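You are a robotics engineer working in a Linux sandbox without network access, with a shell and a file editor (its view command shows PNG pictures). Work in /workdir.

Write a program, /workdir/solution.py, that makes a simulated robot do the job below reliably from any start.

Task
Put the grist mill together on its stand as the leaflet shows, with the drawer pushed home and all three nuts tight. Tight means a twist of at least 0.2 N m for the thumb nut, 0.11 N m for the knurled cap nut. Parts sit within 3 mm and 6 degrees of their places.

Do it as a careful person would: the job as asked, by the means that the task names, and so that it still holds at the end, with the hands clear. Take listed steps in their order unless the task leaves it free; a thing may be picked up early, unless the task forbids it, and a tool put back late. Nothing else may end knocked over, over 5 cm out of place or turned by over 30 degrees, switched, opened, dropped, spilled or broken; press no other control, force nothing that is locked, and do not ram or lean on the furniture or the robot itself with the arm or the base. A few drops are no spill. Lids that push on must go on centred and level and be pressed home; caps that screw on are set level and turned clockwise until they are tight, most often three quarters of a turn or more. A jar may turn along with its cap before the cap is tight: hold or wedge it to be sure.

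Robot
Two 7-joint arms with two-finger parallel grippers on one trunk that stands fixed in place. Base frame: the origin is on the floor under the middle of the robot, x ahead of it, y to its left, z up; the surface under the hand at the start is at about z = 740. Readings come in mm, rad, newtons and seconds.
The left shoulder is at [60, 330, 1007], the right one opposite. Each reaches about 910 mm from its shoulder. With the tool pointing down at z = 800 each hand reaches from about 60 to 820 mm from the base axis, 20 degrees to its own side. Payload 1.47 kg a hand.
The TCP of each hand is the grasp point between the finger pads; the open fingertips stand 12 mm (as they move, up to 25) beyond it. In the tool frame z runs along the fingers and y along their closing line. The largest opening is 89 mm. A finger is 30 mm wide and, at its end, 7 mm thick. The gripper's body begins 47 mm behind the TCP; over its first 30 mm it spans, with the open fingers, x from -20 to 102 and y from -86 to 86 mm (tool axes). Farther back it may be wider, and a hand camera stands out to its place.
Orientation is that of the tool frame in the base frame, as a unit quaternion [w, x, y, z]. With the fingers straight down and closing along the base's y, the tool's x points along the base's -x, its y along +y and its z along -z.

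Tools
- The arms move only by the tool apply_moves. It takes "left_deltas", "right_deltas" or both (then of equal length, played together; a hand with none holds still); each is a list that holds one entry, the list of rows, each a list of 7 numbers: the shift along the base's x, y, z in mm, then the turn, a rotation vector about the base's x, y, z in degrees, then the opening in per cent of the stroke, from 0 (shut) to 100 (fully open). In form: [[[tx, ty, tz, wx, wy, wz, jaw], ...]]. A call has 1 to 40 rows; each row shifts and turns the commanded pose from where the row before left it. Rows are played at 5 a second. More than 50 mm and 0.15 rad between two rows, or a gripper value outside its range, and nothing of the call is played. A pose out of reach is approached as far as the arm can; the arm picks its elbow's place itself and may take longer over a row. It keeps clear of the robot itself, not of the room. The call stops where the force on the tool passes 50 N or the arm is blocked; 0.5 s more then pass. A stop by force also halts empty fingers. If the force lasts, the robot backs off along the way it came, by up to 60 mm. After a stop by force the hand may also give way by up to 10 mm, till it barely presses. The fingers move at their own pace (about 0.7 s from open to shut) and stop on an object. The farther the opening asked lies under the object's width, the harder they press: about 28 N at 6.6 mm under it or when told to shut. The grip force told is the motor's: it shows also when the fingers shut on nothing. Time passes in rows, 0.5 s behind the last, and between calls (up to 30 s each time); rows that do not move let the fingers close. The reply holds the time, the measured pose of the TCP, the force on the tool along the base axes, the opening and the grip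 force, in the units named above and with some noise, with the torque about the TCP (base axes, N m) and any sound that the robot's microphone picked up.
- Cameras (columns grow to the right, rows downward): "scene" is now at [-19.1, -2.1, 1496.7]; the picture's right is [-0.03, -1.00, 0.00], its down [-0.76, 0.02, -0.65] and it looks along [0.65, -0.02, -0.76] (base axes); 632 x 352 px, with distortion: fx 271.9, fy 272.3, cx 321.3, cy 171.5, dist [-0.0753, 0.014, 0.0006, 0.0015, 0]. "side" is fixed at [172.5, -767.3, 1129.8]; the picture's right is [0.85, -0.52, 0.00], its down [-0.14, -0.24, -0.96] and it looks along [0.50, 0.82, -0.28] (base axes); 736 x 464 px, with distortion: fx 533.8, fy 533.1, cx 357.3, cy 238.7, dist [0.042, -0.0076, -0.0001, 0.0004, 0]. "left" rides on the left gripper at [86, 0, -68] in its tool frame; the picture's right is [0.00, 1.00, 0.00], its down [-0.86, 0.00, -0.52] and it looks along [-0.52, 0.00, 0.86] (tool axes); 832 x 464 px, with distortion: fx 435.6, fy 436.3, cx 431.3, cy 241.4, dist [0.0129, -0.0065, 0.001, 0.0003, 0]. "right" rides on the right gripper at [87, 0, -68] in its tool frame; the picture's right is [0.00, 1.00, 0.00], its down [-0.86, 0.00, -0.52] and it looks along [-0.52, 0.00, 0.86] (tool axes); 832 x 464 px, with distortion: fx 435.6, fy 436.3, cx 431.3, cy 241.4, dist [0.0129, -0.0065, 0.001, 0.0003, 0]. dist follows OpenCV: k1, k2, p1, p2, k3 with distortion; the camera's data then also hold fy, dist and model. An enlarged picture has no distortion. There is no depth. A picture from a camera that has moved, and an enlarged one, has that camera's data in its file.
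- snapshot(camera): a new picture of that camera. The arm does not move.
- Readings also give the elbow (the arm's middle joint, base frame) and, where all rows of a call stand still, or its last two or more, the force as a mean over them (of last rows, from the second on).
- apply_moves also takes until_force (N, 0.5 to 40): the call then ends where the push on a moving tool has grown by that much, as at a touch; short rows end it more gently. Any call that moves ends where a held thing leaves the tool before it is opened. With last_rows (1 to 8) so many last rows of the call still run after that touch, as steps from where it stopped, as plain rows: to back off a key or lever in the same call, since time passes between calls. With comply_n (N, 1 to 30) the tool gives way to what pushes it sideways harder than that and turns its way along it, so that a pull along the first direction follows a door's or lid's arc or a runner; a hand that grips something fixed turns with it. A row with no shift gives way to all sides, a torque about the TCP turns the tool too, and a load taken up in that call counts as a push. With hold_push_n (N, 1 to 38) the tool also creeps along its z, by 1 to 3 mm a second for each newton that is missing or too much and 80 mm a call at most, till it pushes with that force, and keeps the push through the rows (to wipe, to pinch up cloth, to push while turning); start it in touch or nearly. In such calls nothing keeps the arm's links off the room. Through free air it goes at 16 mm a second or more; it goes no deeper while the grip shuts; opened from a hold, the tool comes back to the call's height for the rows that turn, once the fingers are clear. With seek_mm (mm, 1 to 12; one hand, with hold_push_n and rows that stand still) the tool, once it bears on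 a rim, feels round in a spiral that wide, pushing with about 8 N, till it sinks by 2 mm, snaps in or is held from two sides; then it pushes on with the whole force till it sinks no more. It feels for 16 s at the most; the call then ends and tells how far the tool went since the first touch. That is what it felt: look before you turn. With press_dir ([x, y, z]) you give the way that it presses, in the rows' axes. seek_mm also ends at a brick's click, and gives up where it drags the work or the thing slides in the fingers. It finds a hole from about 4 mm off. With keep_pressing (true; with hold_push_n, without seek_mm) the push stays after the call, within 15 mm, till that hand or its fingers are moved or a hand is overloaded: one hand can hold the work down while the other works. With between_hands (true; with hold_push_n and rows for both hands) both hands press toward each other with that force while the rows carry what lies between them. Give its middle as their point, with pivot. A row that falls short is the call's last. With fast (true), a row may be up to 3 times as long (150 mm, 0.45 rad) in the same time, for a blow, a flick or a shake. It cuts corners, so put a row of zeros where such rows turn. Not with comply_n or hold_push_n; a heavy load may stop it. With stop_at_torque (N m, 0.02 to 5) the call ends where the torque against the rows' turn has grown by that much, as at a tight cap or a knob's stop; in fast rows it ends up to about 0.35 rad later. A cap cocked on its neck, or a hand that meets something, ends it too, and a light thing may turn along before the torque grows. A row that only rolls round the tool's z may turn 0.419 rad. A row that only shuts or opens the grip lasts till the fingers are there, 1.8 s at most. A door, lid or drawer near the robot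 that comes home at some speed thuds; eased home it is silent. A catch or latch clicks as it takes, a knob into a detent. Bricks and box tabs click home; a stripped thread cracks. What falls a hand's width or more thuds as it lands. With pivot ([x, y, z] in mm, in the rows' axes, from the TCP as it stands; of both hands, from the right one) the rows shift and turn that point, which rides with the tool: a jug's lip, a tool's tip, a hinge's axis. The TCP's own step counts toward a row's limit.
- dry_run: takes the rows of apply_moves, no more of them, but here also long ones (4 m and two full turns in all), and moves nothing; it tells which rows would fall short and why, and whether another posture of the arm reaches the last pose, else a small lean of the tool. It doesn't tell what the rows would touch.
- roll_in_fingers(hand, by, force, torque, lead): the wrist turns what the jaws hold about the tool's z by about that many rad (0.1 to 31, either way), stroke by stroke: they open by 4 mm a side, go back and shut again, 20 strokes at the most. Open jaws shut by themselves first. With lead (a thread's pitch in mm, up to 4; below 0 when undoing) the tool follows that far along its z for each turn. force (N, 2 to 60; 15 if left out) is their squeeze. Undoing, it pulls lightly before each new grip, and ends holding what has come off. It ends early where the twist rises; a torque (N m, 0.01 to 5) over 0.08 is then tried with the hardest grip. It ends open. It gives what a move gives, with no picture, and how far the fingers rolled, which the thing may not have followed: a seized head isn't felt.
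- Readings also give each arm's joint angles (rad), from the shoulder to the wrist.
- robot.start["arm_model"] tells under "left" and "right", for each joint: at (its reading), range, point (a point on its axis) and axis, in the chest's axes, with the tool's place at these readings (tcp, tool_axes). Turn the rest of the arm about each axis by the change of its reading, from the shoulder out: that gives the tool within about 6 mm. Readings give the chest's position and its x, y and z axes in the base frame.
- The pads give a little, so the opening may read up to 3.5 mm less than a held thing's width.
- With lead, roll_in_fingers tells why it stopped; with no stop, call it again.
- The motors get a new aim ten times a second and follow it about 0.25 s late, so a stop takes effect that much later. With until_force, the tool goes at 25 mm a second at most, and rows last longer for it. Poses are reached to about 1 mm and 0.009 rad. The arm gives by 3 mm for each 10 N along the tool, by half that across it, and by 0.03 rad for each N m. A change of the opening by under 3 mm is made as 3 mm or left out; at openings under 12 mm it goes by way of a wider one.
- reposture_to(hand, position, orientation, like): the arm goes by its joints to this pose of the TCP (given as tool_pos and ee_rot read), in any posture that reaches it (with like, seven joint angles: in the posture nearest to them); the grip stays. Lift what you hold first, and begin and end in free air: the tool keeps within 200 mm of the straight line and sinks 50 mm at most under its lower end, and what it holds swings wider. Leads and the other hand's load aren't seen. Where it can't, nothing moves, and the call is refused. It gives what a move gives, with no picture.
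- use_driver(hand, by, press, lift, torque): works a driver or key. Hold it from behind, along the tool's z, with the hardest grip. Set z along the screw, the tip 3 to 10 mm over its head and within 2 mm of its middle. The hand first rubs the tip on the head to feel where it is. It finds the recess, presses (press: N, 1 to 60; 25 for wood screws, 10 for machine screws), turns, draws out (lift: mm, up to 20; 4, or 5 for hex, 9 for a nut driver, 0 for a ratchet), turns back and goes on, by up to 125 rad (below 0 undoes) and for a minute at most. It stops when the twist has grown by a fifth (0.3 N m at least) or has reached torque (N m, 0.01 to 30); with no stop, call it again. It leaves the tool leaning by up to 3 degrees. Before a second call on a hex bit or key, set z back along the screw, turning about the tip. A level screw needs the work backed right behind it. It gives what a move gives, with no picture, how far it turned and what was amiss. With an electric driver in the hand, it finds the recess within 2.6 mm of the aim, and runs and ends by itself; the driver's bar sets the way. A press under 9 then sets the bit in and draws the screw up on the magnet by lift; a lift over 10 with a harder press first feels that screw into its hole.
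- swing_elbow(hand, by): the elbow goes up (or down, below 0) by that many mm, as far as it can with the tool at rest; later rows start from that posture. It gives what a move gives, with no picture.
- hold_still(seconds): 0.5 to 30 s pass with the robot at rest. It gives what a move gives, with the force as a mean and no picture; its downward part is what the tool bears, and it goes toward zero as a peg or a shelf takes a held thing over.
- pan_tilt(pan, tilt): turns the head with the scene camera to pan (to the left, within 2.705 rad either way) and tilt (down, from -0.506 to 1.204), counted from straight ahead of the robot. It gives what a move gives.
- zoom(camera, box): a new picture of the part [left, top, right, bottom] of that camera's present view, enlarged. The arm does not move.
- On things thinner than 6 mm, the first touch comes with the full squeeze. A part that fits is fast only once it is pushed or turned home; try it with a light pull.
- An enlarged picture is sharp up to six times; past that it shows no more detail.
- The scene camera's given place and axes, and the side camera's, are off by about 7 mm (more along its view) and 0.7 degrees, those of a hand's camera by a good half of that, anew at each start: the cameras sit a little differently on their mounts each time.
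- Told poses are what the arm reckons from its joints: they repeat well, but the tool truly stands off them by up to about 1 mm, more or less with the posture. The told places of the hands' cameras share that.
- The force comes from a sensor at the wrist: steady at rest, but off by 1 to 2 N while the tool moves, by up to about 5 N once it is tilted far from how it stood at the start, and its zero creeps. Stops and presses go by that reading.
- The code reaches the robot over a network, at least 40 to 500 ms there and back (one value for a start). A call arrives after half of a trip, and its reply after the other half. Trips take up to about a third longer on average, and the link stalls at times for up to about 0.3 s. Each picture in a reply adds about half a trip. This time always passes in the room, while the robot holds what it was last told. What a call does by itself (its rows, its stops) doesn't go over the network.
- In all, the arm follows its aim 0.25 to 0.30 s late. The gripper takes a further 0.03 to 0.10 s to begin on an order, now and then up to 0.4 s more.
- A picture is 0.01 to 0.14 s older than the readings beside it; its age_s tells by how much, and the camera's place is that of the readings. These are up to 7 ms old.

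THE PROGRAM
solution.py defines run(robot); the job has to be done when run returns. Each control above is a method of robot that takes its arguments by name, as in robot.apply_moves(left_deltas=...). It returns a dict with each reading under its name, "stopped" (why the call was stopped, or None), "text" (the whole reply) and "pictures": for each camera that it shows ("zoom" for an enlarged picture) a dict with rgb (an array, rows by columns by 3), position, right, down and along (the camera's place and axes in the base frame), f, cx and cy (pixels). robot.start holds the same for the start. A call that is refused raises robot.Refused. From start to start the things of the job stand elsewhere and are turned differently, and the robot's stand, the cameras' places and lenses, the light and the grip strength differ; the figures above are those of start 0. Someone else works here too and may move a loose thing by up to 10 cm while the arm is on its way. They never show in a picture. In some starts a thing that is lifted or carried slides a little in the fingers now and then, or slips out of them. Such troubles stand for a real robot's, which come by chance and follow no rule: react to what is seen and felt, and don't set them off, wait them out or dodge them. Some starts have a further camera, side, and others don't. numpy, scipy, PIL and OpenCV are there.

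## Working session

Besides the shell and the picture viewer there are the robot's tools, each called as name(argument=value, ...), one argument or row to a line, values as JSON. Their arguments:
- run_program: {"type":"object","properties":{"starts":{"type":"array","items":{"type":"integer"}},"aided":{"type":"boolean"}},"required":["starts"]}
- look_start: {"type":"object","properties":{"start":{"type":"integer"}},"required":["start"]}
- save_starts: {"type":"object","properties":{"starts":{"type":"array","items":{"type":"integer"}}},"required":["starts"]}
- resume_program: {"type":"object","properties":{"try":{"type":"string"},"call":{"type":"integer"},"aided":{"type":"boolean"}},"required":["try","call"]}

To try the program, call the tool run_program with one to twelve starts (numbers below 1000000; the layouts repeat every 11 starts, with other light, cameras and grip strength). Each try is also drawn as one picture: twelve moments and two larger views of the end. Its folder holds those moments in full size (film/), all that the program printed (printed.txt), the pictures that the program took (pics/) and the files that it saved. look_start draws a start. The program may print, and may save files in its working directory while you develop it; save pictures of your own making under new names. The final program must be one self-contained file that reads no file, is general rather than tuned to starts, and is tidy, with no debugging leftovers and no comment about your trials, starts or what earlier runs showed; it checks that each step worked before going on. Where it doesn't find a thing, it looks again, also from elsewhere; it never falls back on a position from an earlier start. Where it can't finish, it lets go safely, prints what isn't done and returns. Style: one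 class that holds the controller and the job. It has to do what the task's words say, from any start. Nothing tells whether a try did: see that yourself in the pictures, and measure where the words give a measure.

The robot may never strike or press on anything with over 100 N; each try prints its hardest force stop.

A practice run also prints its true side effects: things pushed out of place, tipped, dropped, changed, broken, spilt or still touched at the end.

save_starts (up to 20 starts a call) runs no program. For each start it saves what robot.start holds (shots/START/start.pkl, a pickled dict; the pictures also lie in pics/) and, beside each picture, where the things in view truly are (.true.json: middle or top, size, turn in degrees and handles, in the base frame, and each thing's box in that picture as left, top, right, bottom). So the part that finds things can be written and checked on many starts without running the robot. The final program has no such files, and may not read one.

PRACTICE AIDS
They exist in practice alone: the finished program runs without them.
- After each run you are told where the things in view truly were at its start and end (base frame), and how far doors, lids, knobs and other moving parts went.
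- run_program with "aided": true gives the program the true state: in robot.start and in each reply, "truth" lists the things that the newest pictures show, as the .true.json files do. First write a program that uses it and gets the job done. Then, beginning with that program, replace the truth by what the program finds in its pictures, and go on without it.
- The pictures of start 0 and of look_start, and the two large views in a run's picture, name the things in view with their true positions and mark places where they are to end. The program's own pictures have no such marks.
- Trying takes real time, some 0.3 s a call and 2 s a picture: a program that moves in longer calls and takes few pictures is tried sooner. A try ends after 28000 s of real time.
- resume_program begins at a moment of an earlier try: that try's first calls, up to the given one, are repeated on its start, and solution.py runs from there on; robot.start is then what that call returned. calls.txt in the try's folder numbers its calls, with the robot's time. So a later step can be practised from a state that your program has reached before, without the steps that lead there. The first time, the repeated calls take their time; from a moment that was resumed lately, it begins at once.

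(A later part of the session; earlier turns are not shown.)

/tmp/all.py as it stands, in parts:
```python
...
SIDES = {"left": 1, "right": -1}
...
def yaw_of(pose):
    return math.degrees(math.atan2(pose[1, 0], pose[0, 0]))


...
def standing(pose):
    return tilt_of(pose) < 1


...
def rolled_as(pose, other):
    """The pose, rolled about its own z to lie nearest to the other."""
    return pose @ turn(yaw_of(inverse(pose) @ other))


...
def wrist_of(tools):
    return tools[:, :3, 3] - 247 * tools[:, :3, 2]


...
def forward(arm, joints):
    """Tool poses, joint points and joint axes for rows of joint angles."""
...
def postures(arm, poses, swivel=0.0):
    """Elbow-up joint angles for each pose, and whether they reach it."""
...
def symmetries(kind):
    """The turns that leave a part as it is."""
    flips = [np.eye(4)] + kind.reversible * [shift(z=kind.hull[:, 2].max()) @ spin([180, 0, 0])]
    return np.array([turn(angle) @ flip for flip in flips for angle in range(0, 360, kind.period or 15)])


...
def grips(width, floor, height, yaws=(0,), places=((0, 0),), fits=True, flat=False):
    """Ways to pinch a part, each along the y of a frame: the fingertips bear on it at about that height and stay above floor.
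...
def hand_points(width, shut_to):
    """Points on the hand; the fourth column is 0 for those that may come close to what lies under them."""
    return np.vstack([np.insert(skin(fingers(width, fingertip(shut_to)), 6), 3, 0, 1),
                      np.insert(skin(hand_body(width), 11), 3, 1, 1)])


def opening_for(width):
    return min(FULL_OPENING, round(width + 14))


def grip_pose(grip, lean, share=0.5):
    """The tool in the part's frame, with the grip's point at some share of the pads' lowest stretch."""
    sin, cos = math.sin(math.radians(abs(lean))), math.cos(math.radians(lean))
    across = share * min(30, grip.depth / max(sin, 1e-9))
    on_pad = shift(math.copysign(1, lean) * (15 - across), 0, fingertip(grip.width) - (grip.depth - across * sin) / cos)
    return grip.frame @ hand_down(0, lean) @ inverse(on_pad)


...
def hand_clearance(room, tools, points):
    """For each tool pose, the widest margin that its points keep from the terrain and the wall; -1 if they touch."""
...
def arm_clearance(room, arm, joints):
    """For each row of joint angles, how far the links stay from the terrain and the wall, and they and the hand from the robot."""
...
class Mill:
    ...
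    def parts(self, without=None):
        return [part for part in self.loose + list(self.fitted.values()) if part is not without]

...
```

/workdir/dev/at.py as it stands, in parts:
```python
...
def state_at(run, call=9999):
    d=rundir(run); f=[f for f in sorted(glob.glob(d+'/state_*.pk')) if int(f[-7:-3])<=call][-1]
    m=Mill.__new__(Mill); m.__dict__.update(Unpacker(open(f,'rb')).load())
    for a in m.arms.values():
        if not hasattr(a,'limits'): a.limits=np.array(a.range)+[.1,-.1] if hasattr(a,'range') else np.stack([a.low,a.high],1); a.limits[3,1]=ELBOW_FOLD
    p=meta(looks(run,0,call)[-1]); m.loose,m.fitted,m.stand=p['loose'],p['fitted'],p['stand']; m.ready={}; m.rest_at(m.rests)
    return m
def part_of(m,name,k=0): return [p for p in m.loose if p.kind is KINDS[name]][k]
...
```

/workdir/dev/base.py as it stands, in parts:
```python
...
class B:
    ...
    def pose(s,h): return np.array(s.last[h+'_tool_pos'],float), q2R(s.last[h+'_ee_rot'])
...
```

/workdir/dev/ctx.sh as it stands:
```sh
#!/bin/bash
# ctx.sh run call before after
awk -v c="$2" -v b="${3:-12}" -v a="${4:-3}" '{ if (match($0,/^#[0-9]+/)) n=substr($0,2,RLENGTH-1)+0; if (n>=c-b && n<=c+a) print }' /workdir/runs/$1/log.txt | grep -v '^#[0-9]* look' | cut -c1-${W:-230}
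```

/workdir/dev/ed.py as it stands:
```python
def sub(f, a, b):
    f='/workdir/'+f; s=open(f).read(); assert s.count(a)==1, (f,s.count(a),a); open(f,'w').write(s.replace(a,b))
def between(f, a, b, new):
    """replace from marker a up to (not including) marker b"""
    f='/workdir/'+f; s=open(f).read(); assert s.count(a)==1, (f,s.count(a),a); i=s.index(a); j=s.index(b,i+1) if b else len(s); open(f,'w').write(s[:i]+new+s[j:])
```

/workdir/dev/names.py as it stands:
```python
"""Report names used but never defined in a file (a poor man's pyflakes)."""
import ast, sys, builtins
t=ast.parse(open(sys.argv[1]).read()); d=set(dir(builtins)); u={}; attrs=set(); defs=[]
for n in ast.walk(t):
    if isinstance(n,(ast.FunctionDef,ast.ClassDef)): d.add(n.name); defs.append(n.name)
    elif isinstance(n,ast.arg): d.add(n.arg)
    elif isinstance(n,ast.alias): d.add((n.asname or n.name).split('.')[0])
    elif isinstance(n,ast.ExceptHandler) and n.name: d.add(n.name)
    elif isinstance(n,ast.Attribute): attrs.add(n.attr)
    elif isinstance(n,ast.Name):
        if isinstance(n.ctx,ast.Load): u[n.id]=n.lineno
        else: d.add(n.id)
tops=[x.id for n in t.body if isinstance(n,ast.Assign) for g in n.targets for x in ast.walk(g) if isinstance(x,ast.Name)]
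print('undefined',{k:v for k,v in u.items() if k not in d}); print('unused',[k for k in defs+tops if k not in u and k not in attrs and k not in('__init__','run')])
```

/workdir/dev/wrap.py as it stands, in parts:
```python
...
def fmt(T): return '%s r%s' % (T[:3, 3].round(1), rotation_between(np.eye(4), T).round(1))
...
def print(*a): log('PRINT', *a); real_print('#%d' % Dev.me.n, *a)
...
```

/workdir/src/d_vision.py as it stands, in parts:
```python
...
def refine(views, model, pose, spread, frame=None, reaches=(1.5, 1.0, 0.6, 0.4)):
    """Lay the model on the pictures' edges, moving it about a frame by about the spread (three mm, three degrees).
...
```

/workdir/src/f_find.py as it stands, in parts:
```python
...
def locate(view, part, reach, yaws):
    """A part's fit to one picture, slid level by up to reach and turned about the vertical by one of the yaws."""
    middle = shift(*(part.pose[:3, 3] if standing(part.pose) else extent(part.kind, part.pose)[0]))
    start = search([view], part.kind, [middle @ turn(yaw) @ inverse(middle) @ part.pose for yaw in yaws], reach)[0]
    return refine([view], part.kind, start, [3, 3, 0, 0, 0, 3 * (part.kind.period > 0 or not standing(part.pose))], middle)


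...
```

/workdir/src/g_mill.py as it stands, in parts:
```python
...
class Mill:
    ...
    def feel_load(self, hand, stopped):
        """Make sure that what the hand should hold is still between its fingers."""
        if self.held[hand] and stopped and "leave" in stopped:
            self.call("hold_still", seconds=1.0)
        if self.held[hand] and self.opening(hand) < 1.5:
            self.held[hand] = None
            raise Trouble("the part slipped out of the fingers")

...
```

```bash
cd /workdir; export OMP_NUM_THREADS=1 OPENBLAS_NUM_THREADS=1; cat > /tmp/a.py <<'E'
import sys; sys.path.insert(0,'/workdir/dev')
from at import *
m=state_at('036_95',290)
part=part_of(m,'worm'); print(fmt(part.pose))
room=m.room(m.parts(part))
for lean in (-42,-48,-55,-60,-64,-68,-72):
    for h in SIDES:
        res=[]
        arm=m.arms[h]
        for g in part.kind.grips:
            hold=grip_pose(g,lean); pts=hand_points(opening_for(g.width),g.width)
            tools=part.pose@symmetries(part.kind)@hold
            hc=hand_clearance(room,tools,pts)
            for sw in (0,.5,-.5,1,-1,1.5,-1.5):
                low,r=postures(arm,tools,sw)
                for k in np.flatnonzero(r&(hc>=0)):
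                    res.append((arm_clearance(room,arm,low[k:k+1])[0],hc[k],sw,yaw_of(tools[k]),low[k,3],np.linalg.norm(wrist_of(tools[k:k+1])-arm.points[0])))
        res.sort(reverse=True)
        print(lean,h,len(res),[np.round(r,1).tolist() for r in res[:2]])
E
python3 /tmp/a.py
```

```text
Traceback (most recent call last):
  File "/tmp/a.py", line 4, in <module>
    part=part_of(m,'worm'); print(fmt(part.pose))
  File "/workdir/dev/at.py", line 11, in part_of
    def part_of(m,name,k=0): return [p for p in m.loose if p.kind is KINDS[name]][k]
                                    ~~~~~~~~~~~~~~~~~~~~~~~~~~~~~~~~~~~~~~~~~~~~~^^^
IndexError: list index out of range
```

```bash
cd /workdir; export OMP_NUM_THREADS=1 OPENBLAS_NUM_THREADS=1; sed -i "s/'036_95',290/'036_95',470/" /tmp/a.py; python3 /tmp/a.py; W=150 dev/ctx.sh 036_start95 241 8 0
```

```text
[941.06 -25.85 740.  ] rot[  0.     0.01 -24.85]
-42 left 0 []
-42 right 0 []
-48 left 0 []
-48 right 0 []
-55 left 0 []
-55 right 0 []
-60 left 0 []
-60 right 0 []
-64 left 0 []
-64 right 0 []
-68 left 0 []
-68 right 0 []
-72 left 0 []
-72 right 0 []
#233 t468 apply l[0. 0. 8. 0. 0. 0.] until_f=8 -> [600.9 140.4 778.1] w44.4 F[0.3, -0.4, 0.1] j7 -1.59 
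#234 t470 apply l[0. 0. 0. 0. 0. 0.]  -> [600.9 140.4 777.9] w51.2 F[0.0, -0.4, 0.0] j7 -1.59 
#235 t473 apply l[ 0.  0. 47.  0.  0.  0.] until_f=8 -> [600.4 140.8 825.6] w51.2 F[0.5, -0.6, -0.1] j7 -1.59 
#236 t481 repos l  -> [ 299.3  360.5 1099.4] w51.2 F[0.0, 0.4, 0.7] j7 -0.18 [-0.17 -1.13 -0.01  2.56  0.06  1.37]
#237 t483 apply r[0. 0. 0. 0. 0. 0.]  -> [ 299.6 -360.4 1099.7] w41.6 F[0.4, 0.2, -1.0] j7 -0.17 
#238 t486 repos r  -> [ 670.7 -300.  1153.7] w41.6 F[1.1, 0.2, -1.4] j7 1.18 [ 0.02  0.09 -0.06  1.59  0.33  0.98]
#239 t489 repos r  -> [ 883.1 -110.2  832. ] w41.6 F[1.4, 0.7, -2.0] j7 2.54 [ 0.3   1.31 -0.19  0.63  0.58  0.6 ]
    fit worm 0.02 d [0.2 0.1 0. ] r[-0.  -0.   0.2]
PRINT fit the drawer: the part isn't where it was
```

```bash
cd /workdir; export OMP_NUM_THREADS=1 OPENBLAS_NUM_THREADS=1; cat > /tmp/a.py <<'E'
import sys; sys.path.insert(0,'/workdir/dev')
from at import *
m=state_at('036_95',470)
part=part_of(m,'worm'); print(fmt(part.pose))
room=m.room(m.parts(part))
for lean in (-42,-48,-55,-60,-64,-68,-72):
    for h in SIDES:
        arm=m.arms[h]
        tools=np.vstack([part.pose@symmetries(part.kind)@grip_pose(g,lean) for g in part.kind.grips]); g=part.kind.grips[0]
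        tools=tools[tools[:,2,2]<0]
        d=np.linalg.norm(wrist_of(tools)-arm.points[0],axis=1); k=d.argmin()
        hc=hand_clearance(room,tools,hand_points(opening_for(g.width),g.width))
        print(lean,h,d[k].round(),hc[k],tools[k,:3,3].round(),wrist_of(tools)[k].round())
print(arm.points, arm.at)
q=np.tile([0,0,0,1,0,1,0.],(9,1)); q[:,3]=np.linspace(0,0.8,9); print(np.linalg.norm(forward(arm,q)[1][:,5]-arm.points[0],axis=1))
E
python3 /tmp/a.py
```

```text
[941.06 -25.85 740.  ] rot[  0.     0.01 -24.85]
-42 left 780.0 -1 [935. -23. 771.] [785.  46. 954.]
-42 right 762.0 24 [935. -28. 771.] [780. -85. 954.]
-48 left 763.0 -1 [934. -23. 770.] [768.  54. 935.]
-48 right 745.0 24 [934. -28. 770.] [762. -92. 935.]
-55 left 746.0 -1 [933. -22. 769.] [750.  63. 910.]
-55 right 728.0 16 [933. -29. 769.] [743. -98. 910.]
-60 left 737.0 -1 [933. -22. 768.] [739.  68. 891.]
-60 right 719.0 11 [933. -29. 768.] [ 732. -102.  891.]
-64 left 732.0 -1 [934. -22. 767.] [732.  71. 875.]
-64 right 714.0 7 [933. -29. 767.] [ 725. -105.  875.]
-68 left 730.0 -1 [934. -23. 765.] [727.  73. 858.]
-68 right 712.0 0 [934. -28. 765.] [ 719. -107.  858.]
-72 left 729.0 -1 [936. -24. 764.] [723.  75. 840.]
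-72 right 712.0 -1 [936. -28. 764.] [ 715. -109.  840.]
[[  59.93 -330.11 1006.9 ]
 [  59.93 -330.11 1006.9 ]
 [   5.92 -416.4  1281.6 ]
 [  45.22 -386.21 1298.9 ]
 [ 309.06 -182.16 1408.7 ]
 [ 309.06 -182.16 1408.7 ]
 [ 368.07 -134.07 1311.8 ]] [ 1.01 -0.35 -0.33  1.81 -0.12  1.67 -2.45]
[636.02 641.63 645.64 648.05 648.85 648.04 645.62 641.6  635.98]
```

```bash
cd /workdir; cat runs/0[23]*/log.txt | grep -o 'stopped[^;]*' | sed 's/in row [0-9]*//; s/(.* hand)//; s/[0-9.]\+/N/g' | cut -c1-110 | sort | uniq -c | sort -rn | head; cat > /tmp/e.py <<'E'
import sys; sys.path.insert(0,'/workdir/dev')
from ed import *
sub('src/g_mill.py','"leave" in stopped','"left the tool" in stopped')
sub('src/f_find.py','''    return refine([view], part.kind, start, [3, 3, 0, 0, 0, 3 * (part.kind.period > 0 or not standing(part.pose))], middle)
''','''    found = refine([view], part.kind, start, [3, 3, 0, 0, 0, 3 * (part.kind.period > 0 or not standing(part.pose))], middle)
    if not part.kind.period:
        found.pose = rolled_as(found.pose, part.pose)
    return found
''')
E
python3 /tmp/e.py; cat src/z_run.py dev/build.sh; cat src/d_vision.py
```

```text
    496 stopped  : TOUCH
     63 stopped  : it sank and bears again, or is held from two sides
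     40 stopped  : the torque grew by the amount asked
     26 stopped  : the held thing left the tool
     24 stopped : the arm was blocked
     23 stopped : the held thing left the tool
      7 stopped : the arm was blocked (forearm on something outside)
      3 stopped : the force on the tool passed its limit at N N (the readings are from after the stop)
      3 stopped  : the force on the tool passed its limit at N N (the readings are from after the stop)
      1 stopped  : the arm was blocked (arm near the other arm)


def run(robot):
    Mill(robot).assemble()
#!/bin/bash
cd /workdir; cat src/[a-y]_*.py "$@" > ${OUT:-solution.py}


# ---------------------------------------------------------------- fitting models to pictures

SEEN = 0.3


def view_of(picture):
    """A picture without distortion, with its camera's pose and lens."""
    camera = shift(*picture["position"])
    camera[:3, :3] = Rotation.from_matrix(np.stack([picture[k] for k in ("right", "down", "along")], 1)).as_matrix()
    lens = np.array([[picture["f"], 0, picture["cx"]], [0, picture.get("fy", picture["f"]), picture["cy"]], [0, 0, 1]])
    rgb = np.ascontiguousarray(picture["rgb"])
    if "dist" in picture:
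        rgb = cv2.undistort(rgb, lens, np.array(picture["dist"], float))
    image = np.log(cv2.GaussianBlur(rgb.astype(np.float32), (0, 0), 0.9) + 25)
    return Record(image=image, lens=lens, camera=camera, screens=[], slopes={})


def project(view, points, camera=None):
    local = carry(inverse(view.camera if camera is None else camera), points) @ view.lens.T
    return local[..., :2] / np.maximum(local[..., 2:], 1.0)


def magnification(view, point):
    """Pixels per mm at a point."""
    return view.lens[0, 0] / max(30.0, (point - view.camera[:3, 3]) @ view.camera[:3, 2])


def sample(image, pixels):
    flat = pixels.reshape(-1, 2).astype(np.float32)
    padded = np.resize(flat, (-(-len(flat) // 1000) * 1000, 2)).reshape(-1, 1000, 2)
    values = cv2.remap(image, padded, None, cv2.INTER_LINEAR, borderMode=cv2.BORDER_REPLICATE)
    return values.reshape(-1, image.shape[2])[:len(flat)].reshape(*pixels.shape[:-1], -1)


def hidden(solids, points, eye):
    """Which points the solids hide from the eye."""
    rays = eye - points
    length = np.linalg.norm(rays, axis=1, keepdims=True)
    rays, blocked = rays / length, np.zeros(len(points), bool)
    for solid in solids:
        start, heading = (points - solid.pose[:3, 3]) @ solid.pose[:3, :3], rays @ solid.pose[:3, :3] + 1e-9
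        crossings = np.stack([(side * solid.half - start) / heading for side in BOTH])
        enter = np.maximum(crossings.min(0).max(1), 0.8)
        leave = np.minimum(crossings.max(0).min(1), length[:, 0] - 30)
        near = np.flatnonzero((leave > enter) & ~blocked)
        steps = enter[near, None] + (leave - enter)[near, None] * np.linspace(0, 1, 24) ** 1.5
        blocked[near] = (distance([solid], points[near, None] + rays[near, None] * steps[..., None]) < -0.25).any(1)
    return blocked


def visible_edges(view, model, pose):
    """Place in the model's frame, pixel, image normal and length in pixels of each edge sample that the view shows."""
    eye = view.camera[:3, 3]
    samples = outline(model, carry(inverse(pose), eye))
    points = carry(pose, samples[:, :3])
    pixels = project(view, points)
    tangents = 10 * (project(view, carry(pose, samples[:, :3] + 0.1 * samples[:, 3:])) - pixels)
    lengths = np.linalg.norm(tangents, axis=1) + 1e-9
    shown = ((pixels > 6) & (pixels < np.array(view.image.shape[1::-1]) - 7)).all(1)
    shown[shown] = ~hidden(moved(pose, model.solids) + view.screens, points[shown], eye)
    return samples[shown, :3], pixels[shown], (tangents[:, ::-1] * [1, -1] / lengths[:, None])[shown], lengths[shown]


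def edge_directions(view, blur=0.7):
    """Each pixel's edge direction as a doubled angle, of length about one on any clear edge."""
    smooth = cv2.GaussianBlur(view.image, (0, 0), blur)
    gx, gy = (cv2.Sobel(smooth, -1, dx, 1 - dx) * (blur + 0.7) / 4 for dx in (1, 0))
    xx, xy, yy = (gx * gx).sum(2), (gx * gy).sum(2), (gy * gy).sum(2)
    return np.stack([xx - yy, 2 * xy], 2) / (xx + yy + 0.15 ** 2)[..., None]


def slopes(view, blur):
    """The edge directions at about that blur, which the view keeps for later."""
    blur = 0.7 * 1.4 ** max(0, round(math.log(blur / 0.7, 1.4)))
    if blur not in view.slopes:
        view.slopes[blur] = edge_directions(view, blur)
    return view.slopes[blur]


def doubled(normals):
    return np.stack([normals[:, 0] ** 2 - normals[:, 1] ** 2, 2 * normals[:, 0] * normals[:, 1]], 1)


def search(views, model, poses, reach, rise=0):
    """The poses, each slid by up to reach and raised by up to rise (mm) to suit the pictures' edges, the best first."""
    scale = max(magnification(view, poses[0][:3, 3]) for view in views)
    stride = max(1 / scale, reach / 10)
    ticks = np.arange(-math.ceil(reach / stride), math.ceil(reach / stride) + 1) * stride
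    slides = np.stack(np.meshgrid(ticks, ticks, np.arange(0, rise + 0.1, 2 * stride)), -1).reshape(-1, 3)
    found = []
    for pose in poses:
        scores, count = np.zeros(len(slides)), 12
        for view in views:
            points, pixels, normals, _ = visible_edges(view, model, pose)
            if len(points) >= 12:
                middle = carry(pose, points.mean(0))
                step = stride * magnification(view, middle)
                moves = np.round((project(view, middle + slides) - project(view, middle)) / step)
                _, first, index = np.unique(moves @ [1e4, 1], return_index=True, return_inverse=True)
                edges = sample(slopes(view, 0.6 * step), pixels + step * moves[first, None])
                scores += np.einsum("gpk,pk->g", edges, doubled(normals))[index]
                count += len(points)
        found.append((scores.max() / count, shift(*slides[scores.argmax()]) @ pose if count > 12 else pose))
    return [pose for _, pose in sorted(found, key=lambda pair: -pair[0])]


def nearest_edges(view, pixels, normals, reach):
    """Offset and weight of the likeliest edge within reach (pixels) of each sample."""
    offsets = np.arange(-math.ceil(reach) - 1, math.ceil(reach) + 1.1, 0.5)
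    along = normals[:, ::-1] * [1, -1]
    centres = pixels[:, None] + offsets[:, None] * normals[:, None]
    change = sum(sample(view.image, centres + (step * along + normals)[:, None])
                 - sample(view.image, centres + (step * along - normals)[:, None]) for step in (-2, 0, 2))
    strength = np.linalg.norm(change, axis=-1) / 3
    before, middle, after = strength[:, :-2], strength[:, 1:-1], strength[:, 2:]
    peaks = np.where((middle >= before) & (middle > after), middle, 0)
    best = (np.sqrt(peaks) * np.exp(-(offsets[1:-1] / reach) ** 2)).argmax(1)
    rows = np.arange(len(pixels))
    a, b, c = before[rows, best], middle[rows, best], after[rows, best]
    found = offsets[1:-1][best] + 0.25 * np.clip((a - c) / np.minimum(a - 2 * b + c, -1e-6), -1, 1)
    return found, np.clip((peaks[rows, best] - 0.03) / 0.09, 0, 1)


def least_squares(residuals, start, weights, scale, prior):
    """Robust Gauss-Newton; prior holds each unknown's spread about zero."""
    values, prior = np.array(start, float), np.maximum(prior, 1e-4)
    for _ in range(4):
        now = residuals(values)
        jacobian = np.stack([(residuals(values + 0.01 * unit) - now) / 0.01 for unit in np.eye(len(values))], 1)
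        trust = weights / (1 + (now / scale) ** 2) ** 2
        normal = jacobian.T @ (jacobian * trust[:, None]) + np.diag(prior ** -2.0)
        values -= np.linalg.solve(normal, jacobian.T @ (trust * now) + values * prior ** -2.0)
    return values


def nudge(values):
    return shift(*values[:3]) @ spin(values[3:])


def match_edges(view, model, pose, reach):
    """The model's visible edge samples with the picture's edges that lie within reach (mm); None if too few show."""
    points, pixels, normals, lengths = visible_edges(view, model, pose)
    if len(points) < 12:
        return None
    scale = magnification(view, carry(pose, points.mean(0)))
    reach = max(2.0 / scale, reach)
    offsets, clarity = nearest_edges(view, pixels, normals, reach * scale)
    return Record(view=view, points=points, pixels=pixels + offsets[:, None] * normals, normals=normals, scale=scale, reach=reach,
                  lengths=lengths / scale, clarity=clarity, weights=clarity * 20 / len(points) / (0.08 + 0.15 / scale) ** 2)


def misfit(match, pose, camera=None):
    """How far (mm) each matched edge sample lies beside its edge."""
    return ((project(match.view, carry(pose, match.points), camera) - match.pixels) * match.normals).sum(1) / match.scale


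def refine(views, model, pose, spread, frame=None, reaches=(1.5, 1.0, 0.6, 0.4)):
    """Lay the model on the pictures' edges, moving it about a frame by about the spread (three mm, three degrees).

    The score is the share of its edges that the pictures bear out; the evidence weighs their length against the rest's.
    """
    frame = pose if frame is None else frame
    inner, values = inverse(frame) @ pose, np.zeros(6)
    for reach in reaches:
        matches = [match for match in (match_edges(view, model, pose, reach) for view in views) if match]
        if not matches:
            return Record(kind=model, pose=pose, score=0.0, evidence=-np.inf)
        values = least_squares(lambda v: np.concatenate([misfit(match, frame @ nudge(v) @ inner) for match in matches]), values,
                               np.concatenate([match.weights for match in matches]), matches[0].reach / 2, spread)
        pose = frame @ nudge(values) @ inner
    slack = 0.25 if len(views) == 1 else 0.45
    support = np.concatenate([match.clarity * np.exp(-(misfit(match, pose) / (slack + 0.7 / match.scale)) ** 2) for match in matches])
    return Record(kind=model, pose=pose, score=float(support.mean()), matches=matches,
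                  evidence=np.concatenate([match.lengths for match in matches]) @ (support - SEEN) / len(matches))
```

```bash
cd /workdir && ls && OUT=/tmp/final.py dev/build.sh src/z_run.py; python3 dev/names.py /tmp/final.py; wc -l /tmp/final.py; head -40 /tmp/final.py
```

```text
__pycache__
dev
old
pics
runs
shots
solution.py
src
start0
v
undefined {}
unused []
1974 /tmp/final.py
import contextlib
import functools
import itertools
import math

import cv2
import numpy as np
from scipy.optimize import milp
from scipy.spatial.transform import Rotation

SIDES = {"left": 1, "right": -1}
OTHER = {"left": "right", "right": "left"}


class Trouble(Exception):
    """Something didn't go as planned."""


class NoWay(Trouble):
    """The arm has no way to where it should go."""


class Record:
    """A bundle of named values."""

    def __init__(self, **values):
        vars(self).update(values)


# ---------------------------------------------------------------- poses (4 x 4, mm, degrees)

def shift(x=0.0, y=0.0, z=0.0):
    pose = np.eye(4)
    pose[:3, 3] = x, y, z
    return pose


def spin(vector):
    pose = np.eye(4)
    pose[:3, :3] = cv2.Rodrigues(np.radians(np.array(vector, float)))[0]
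```

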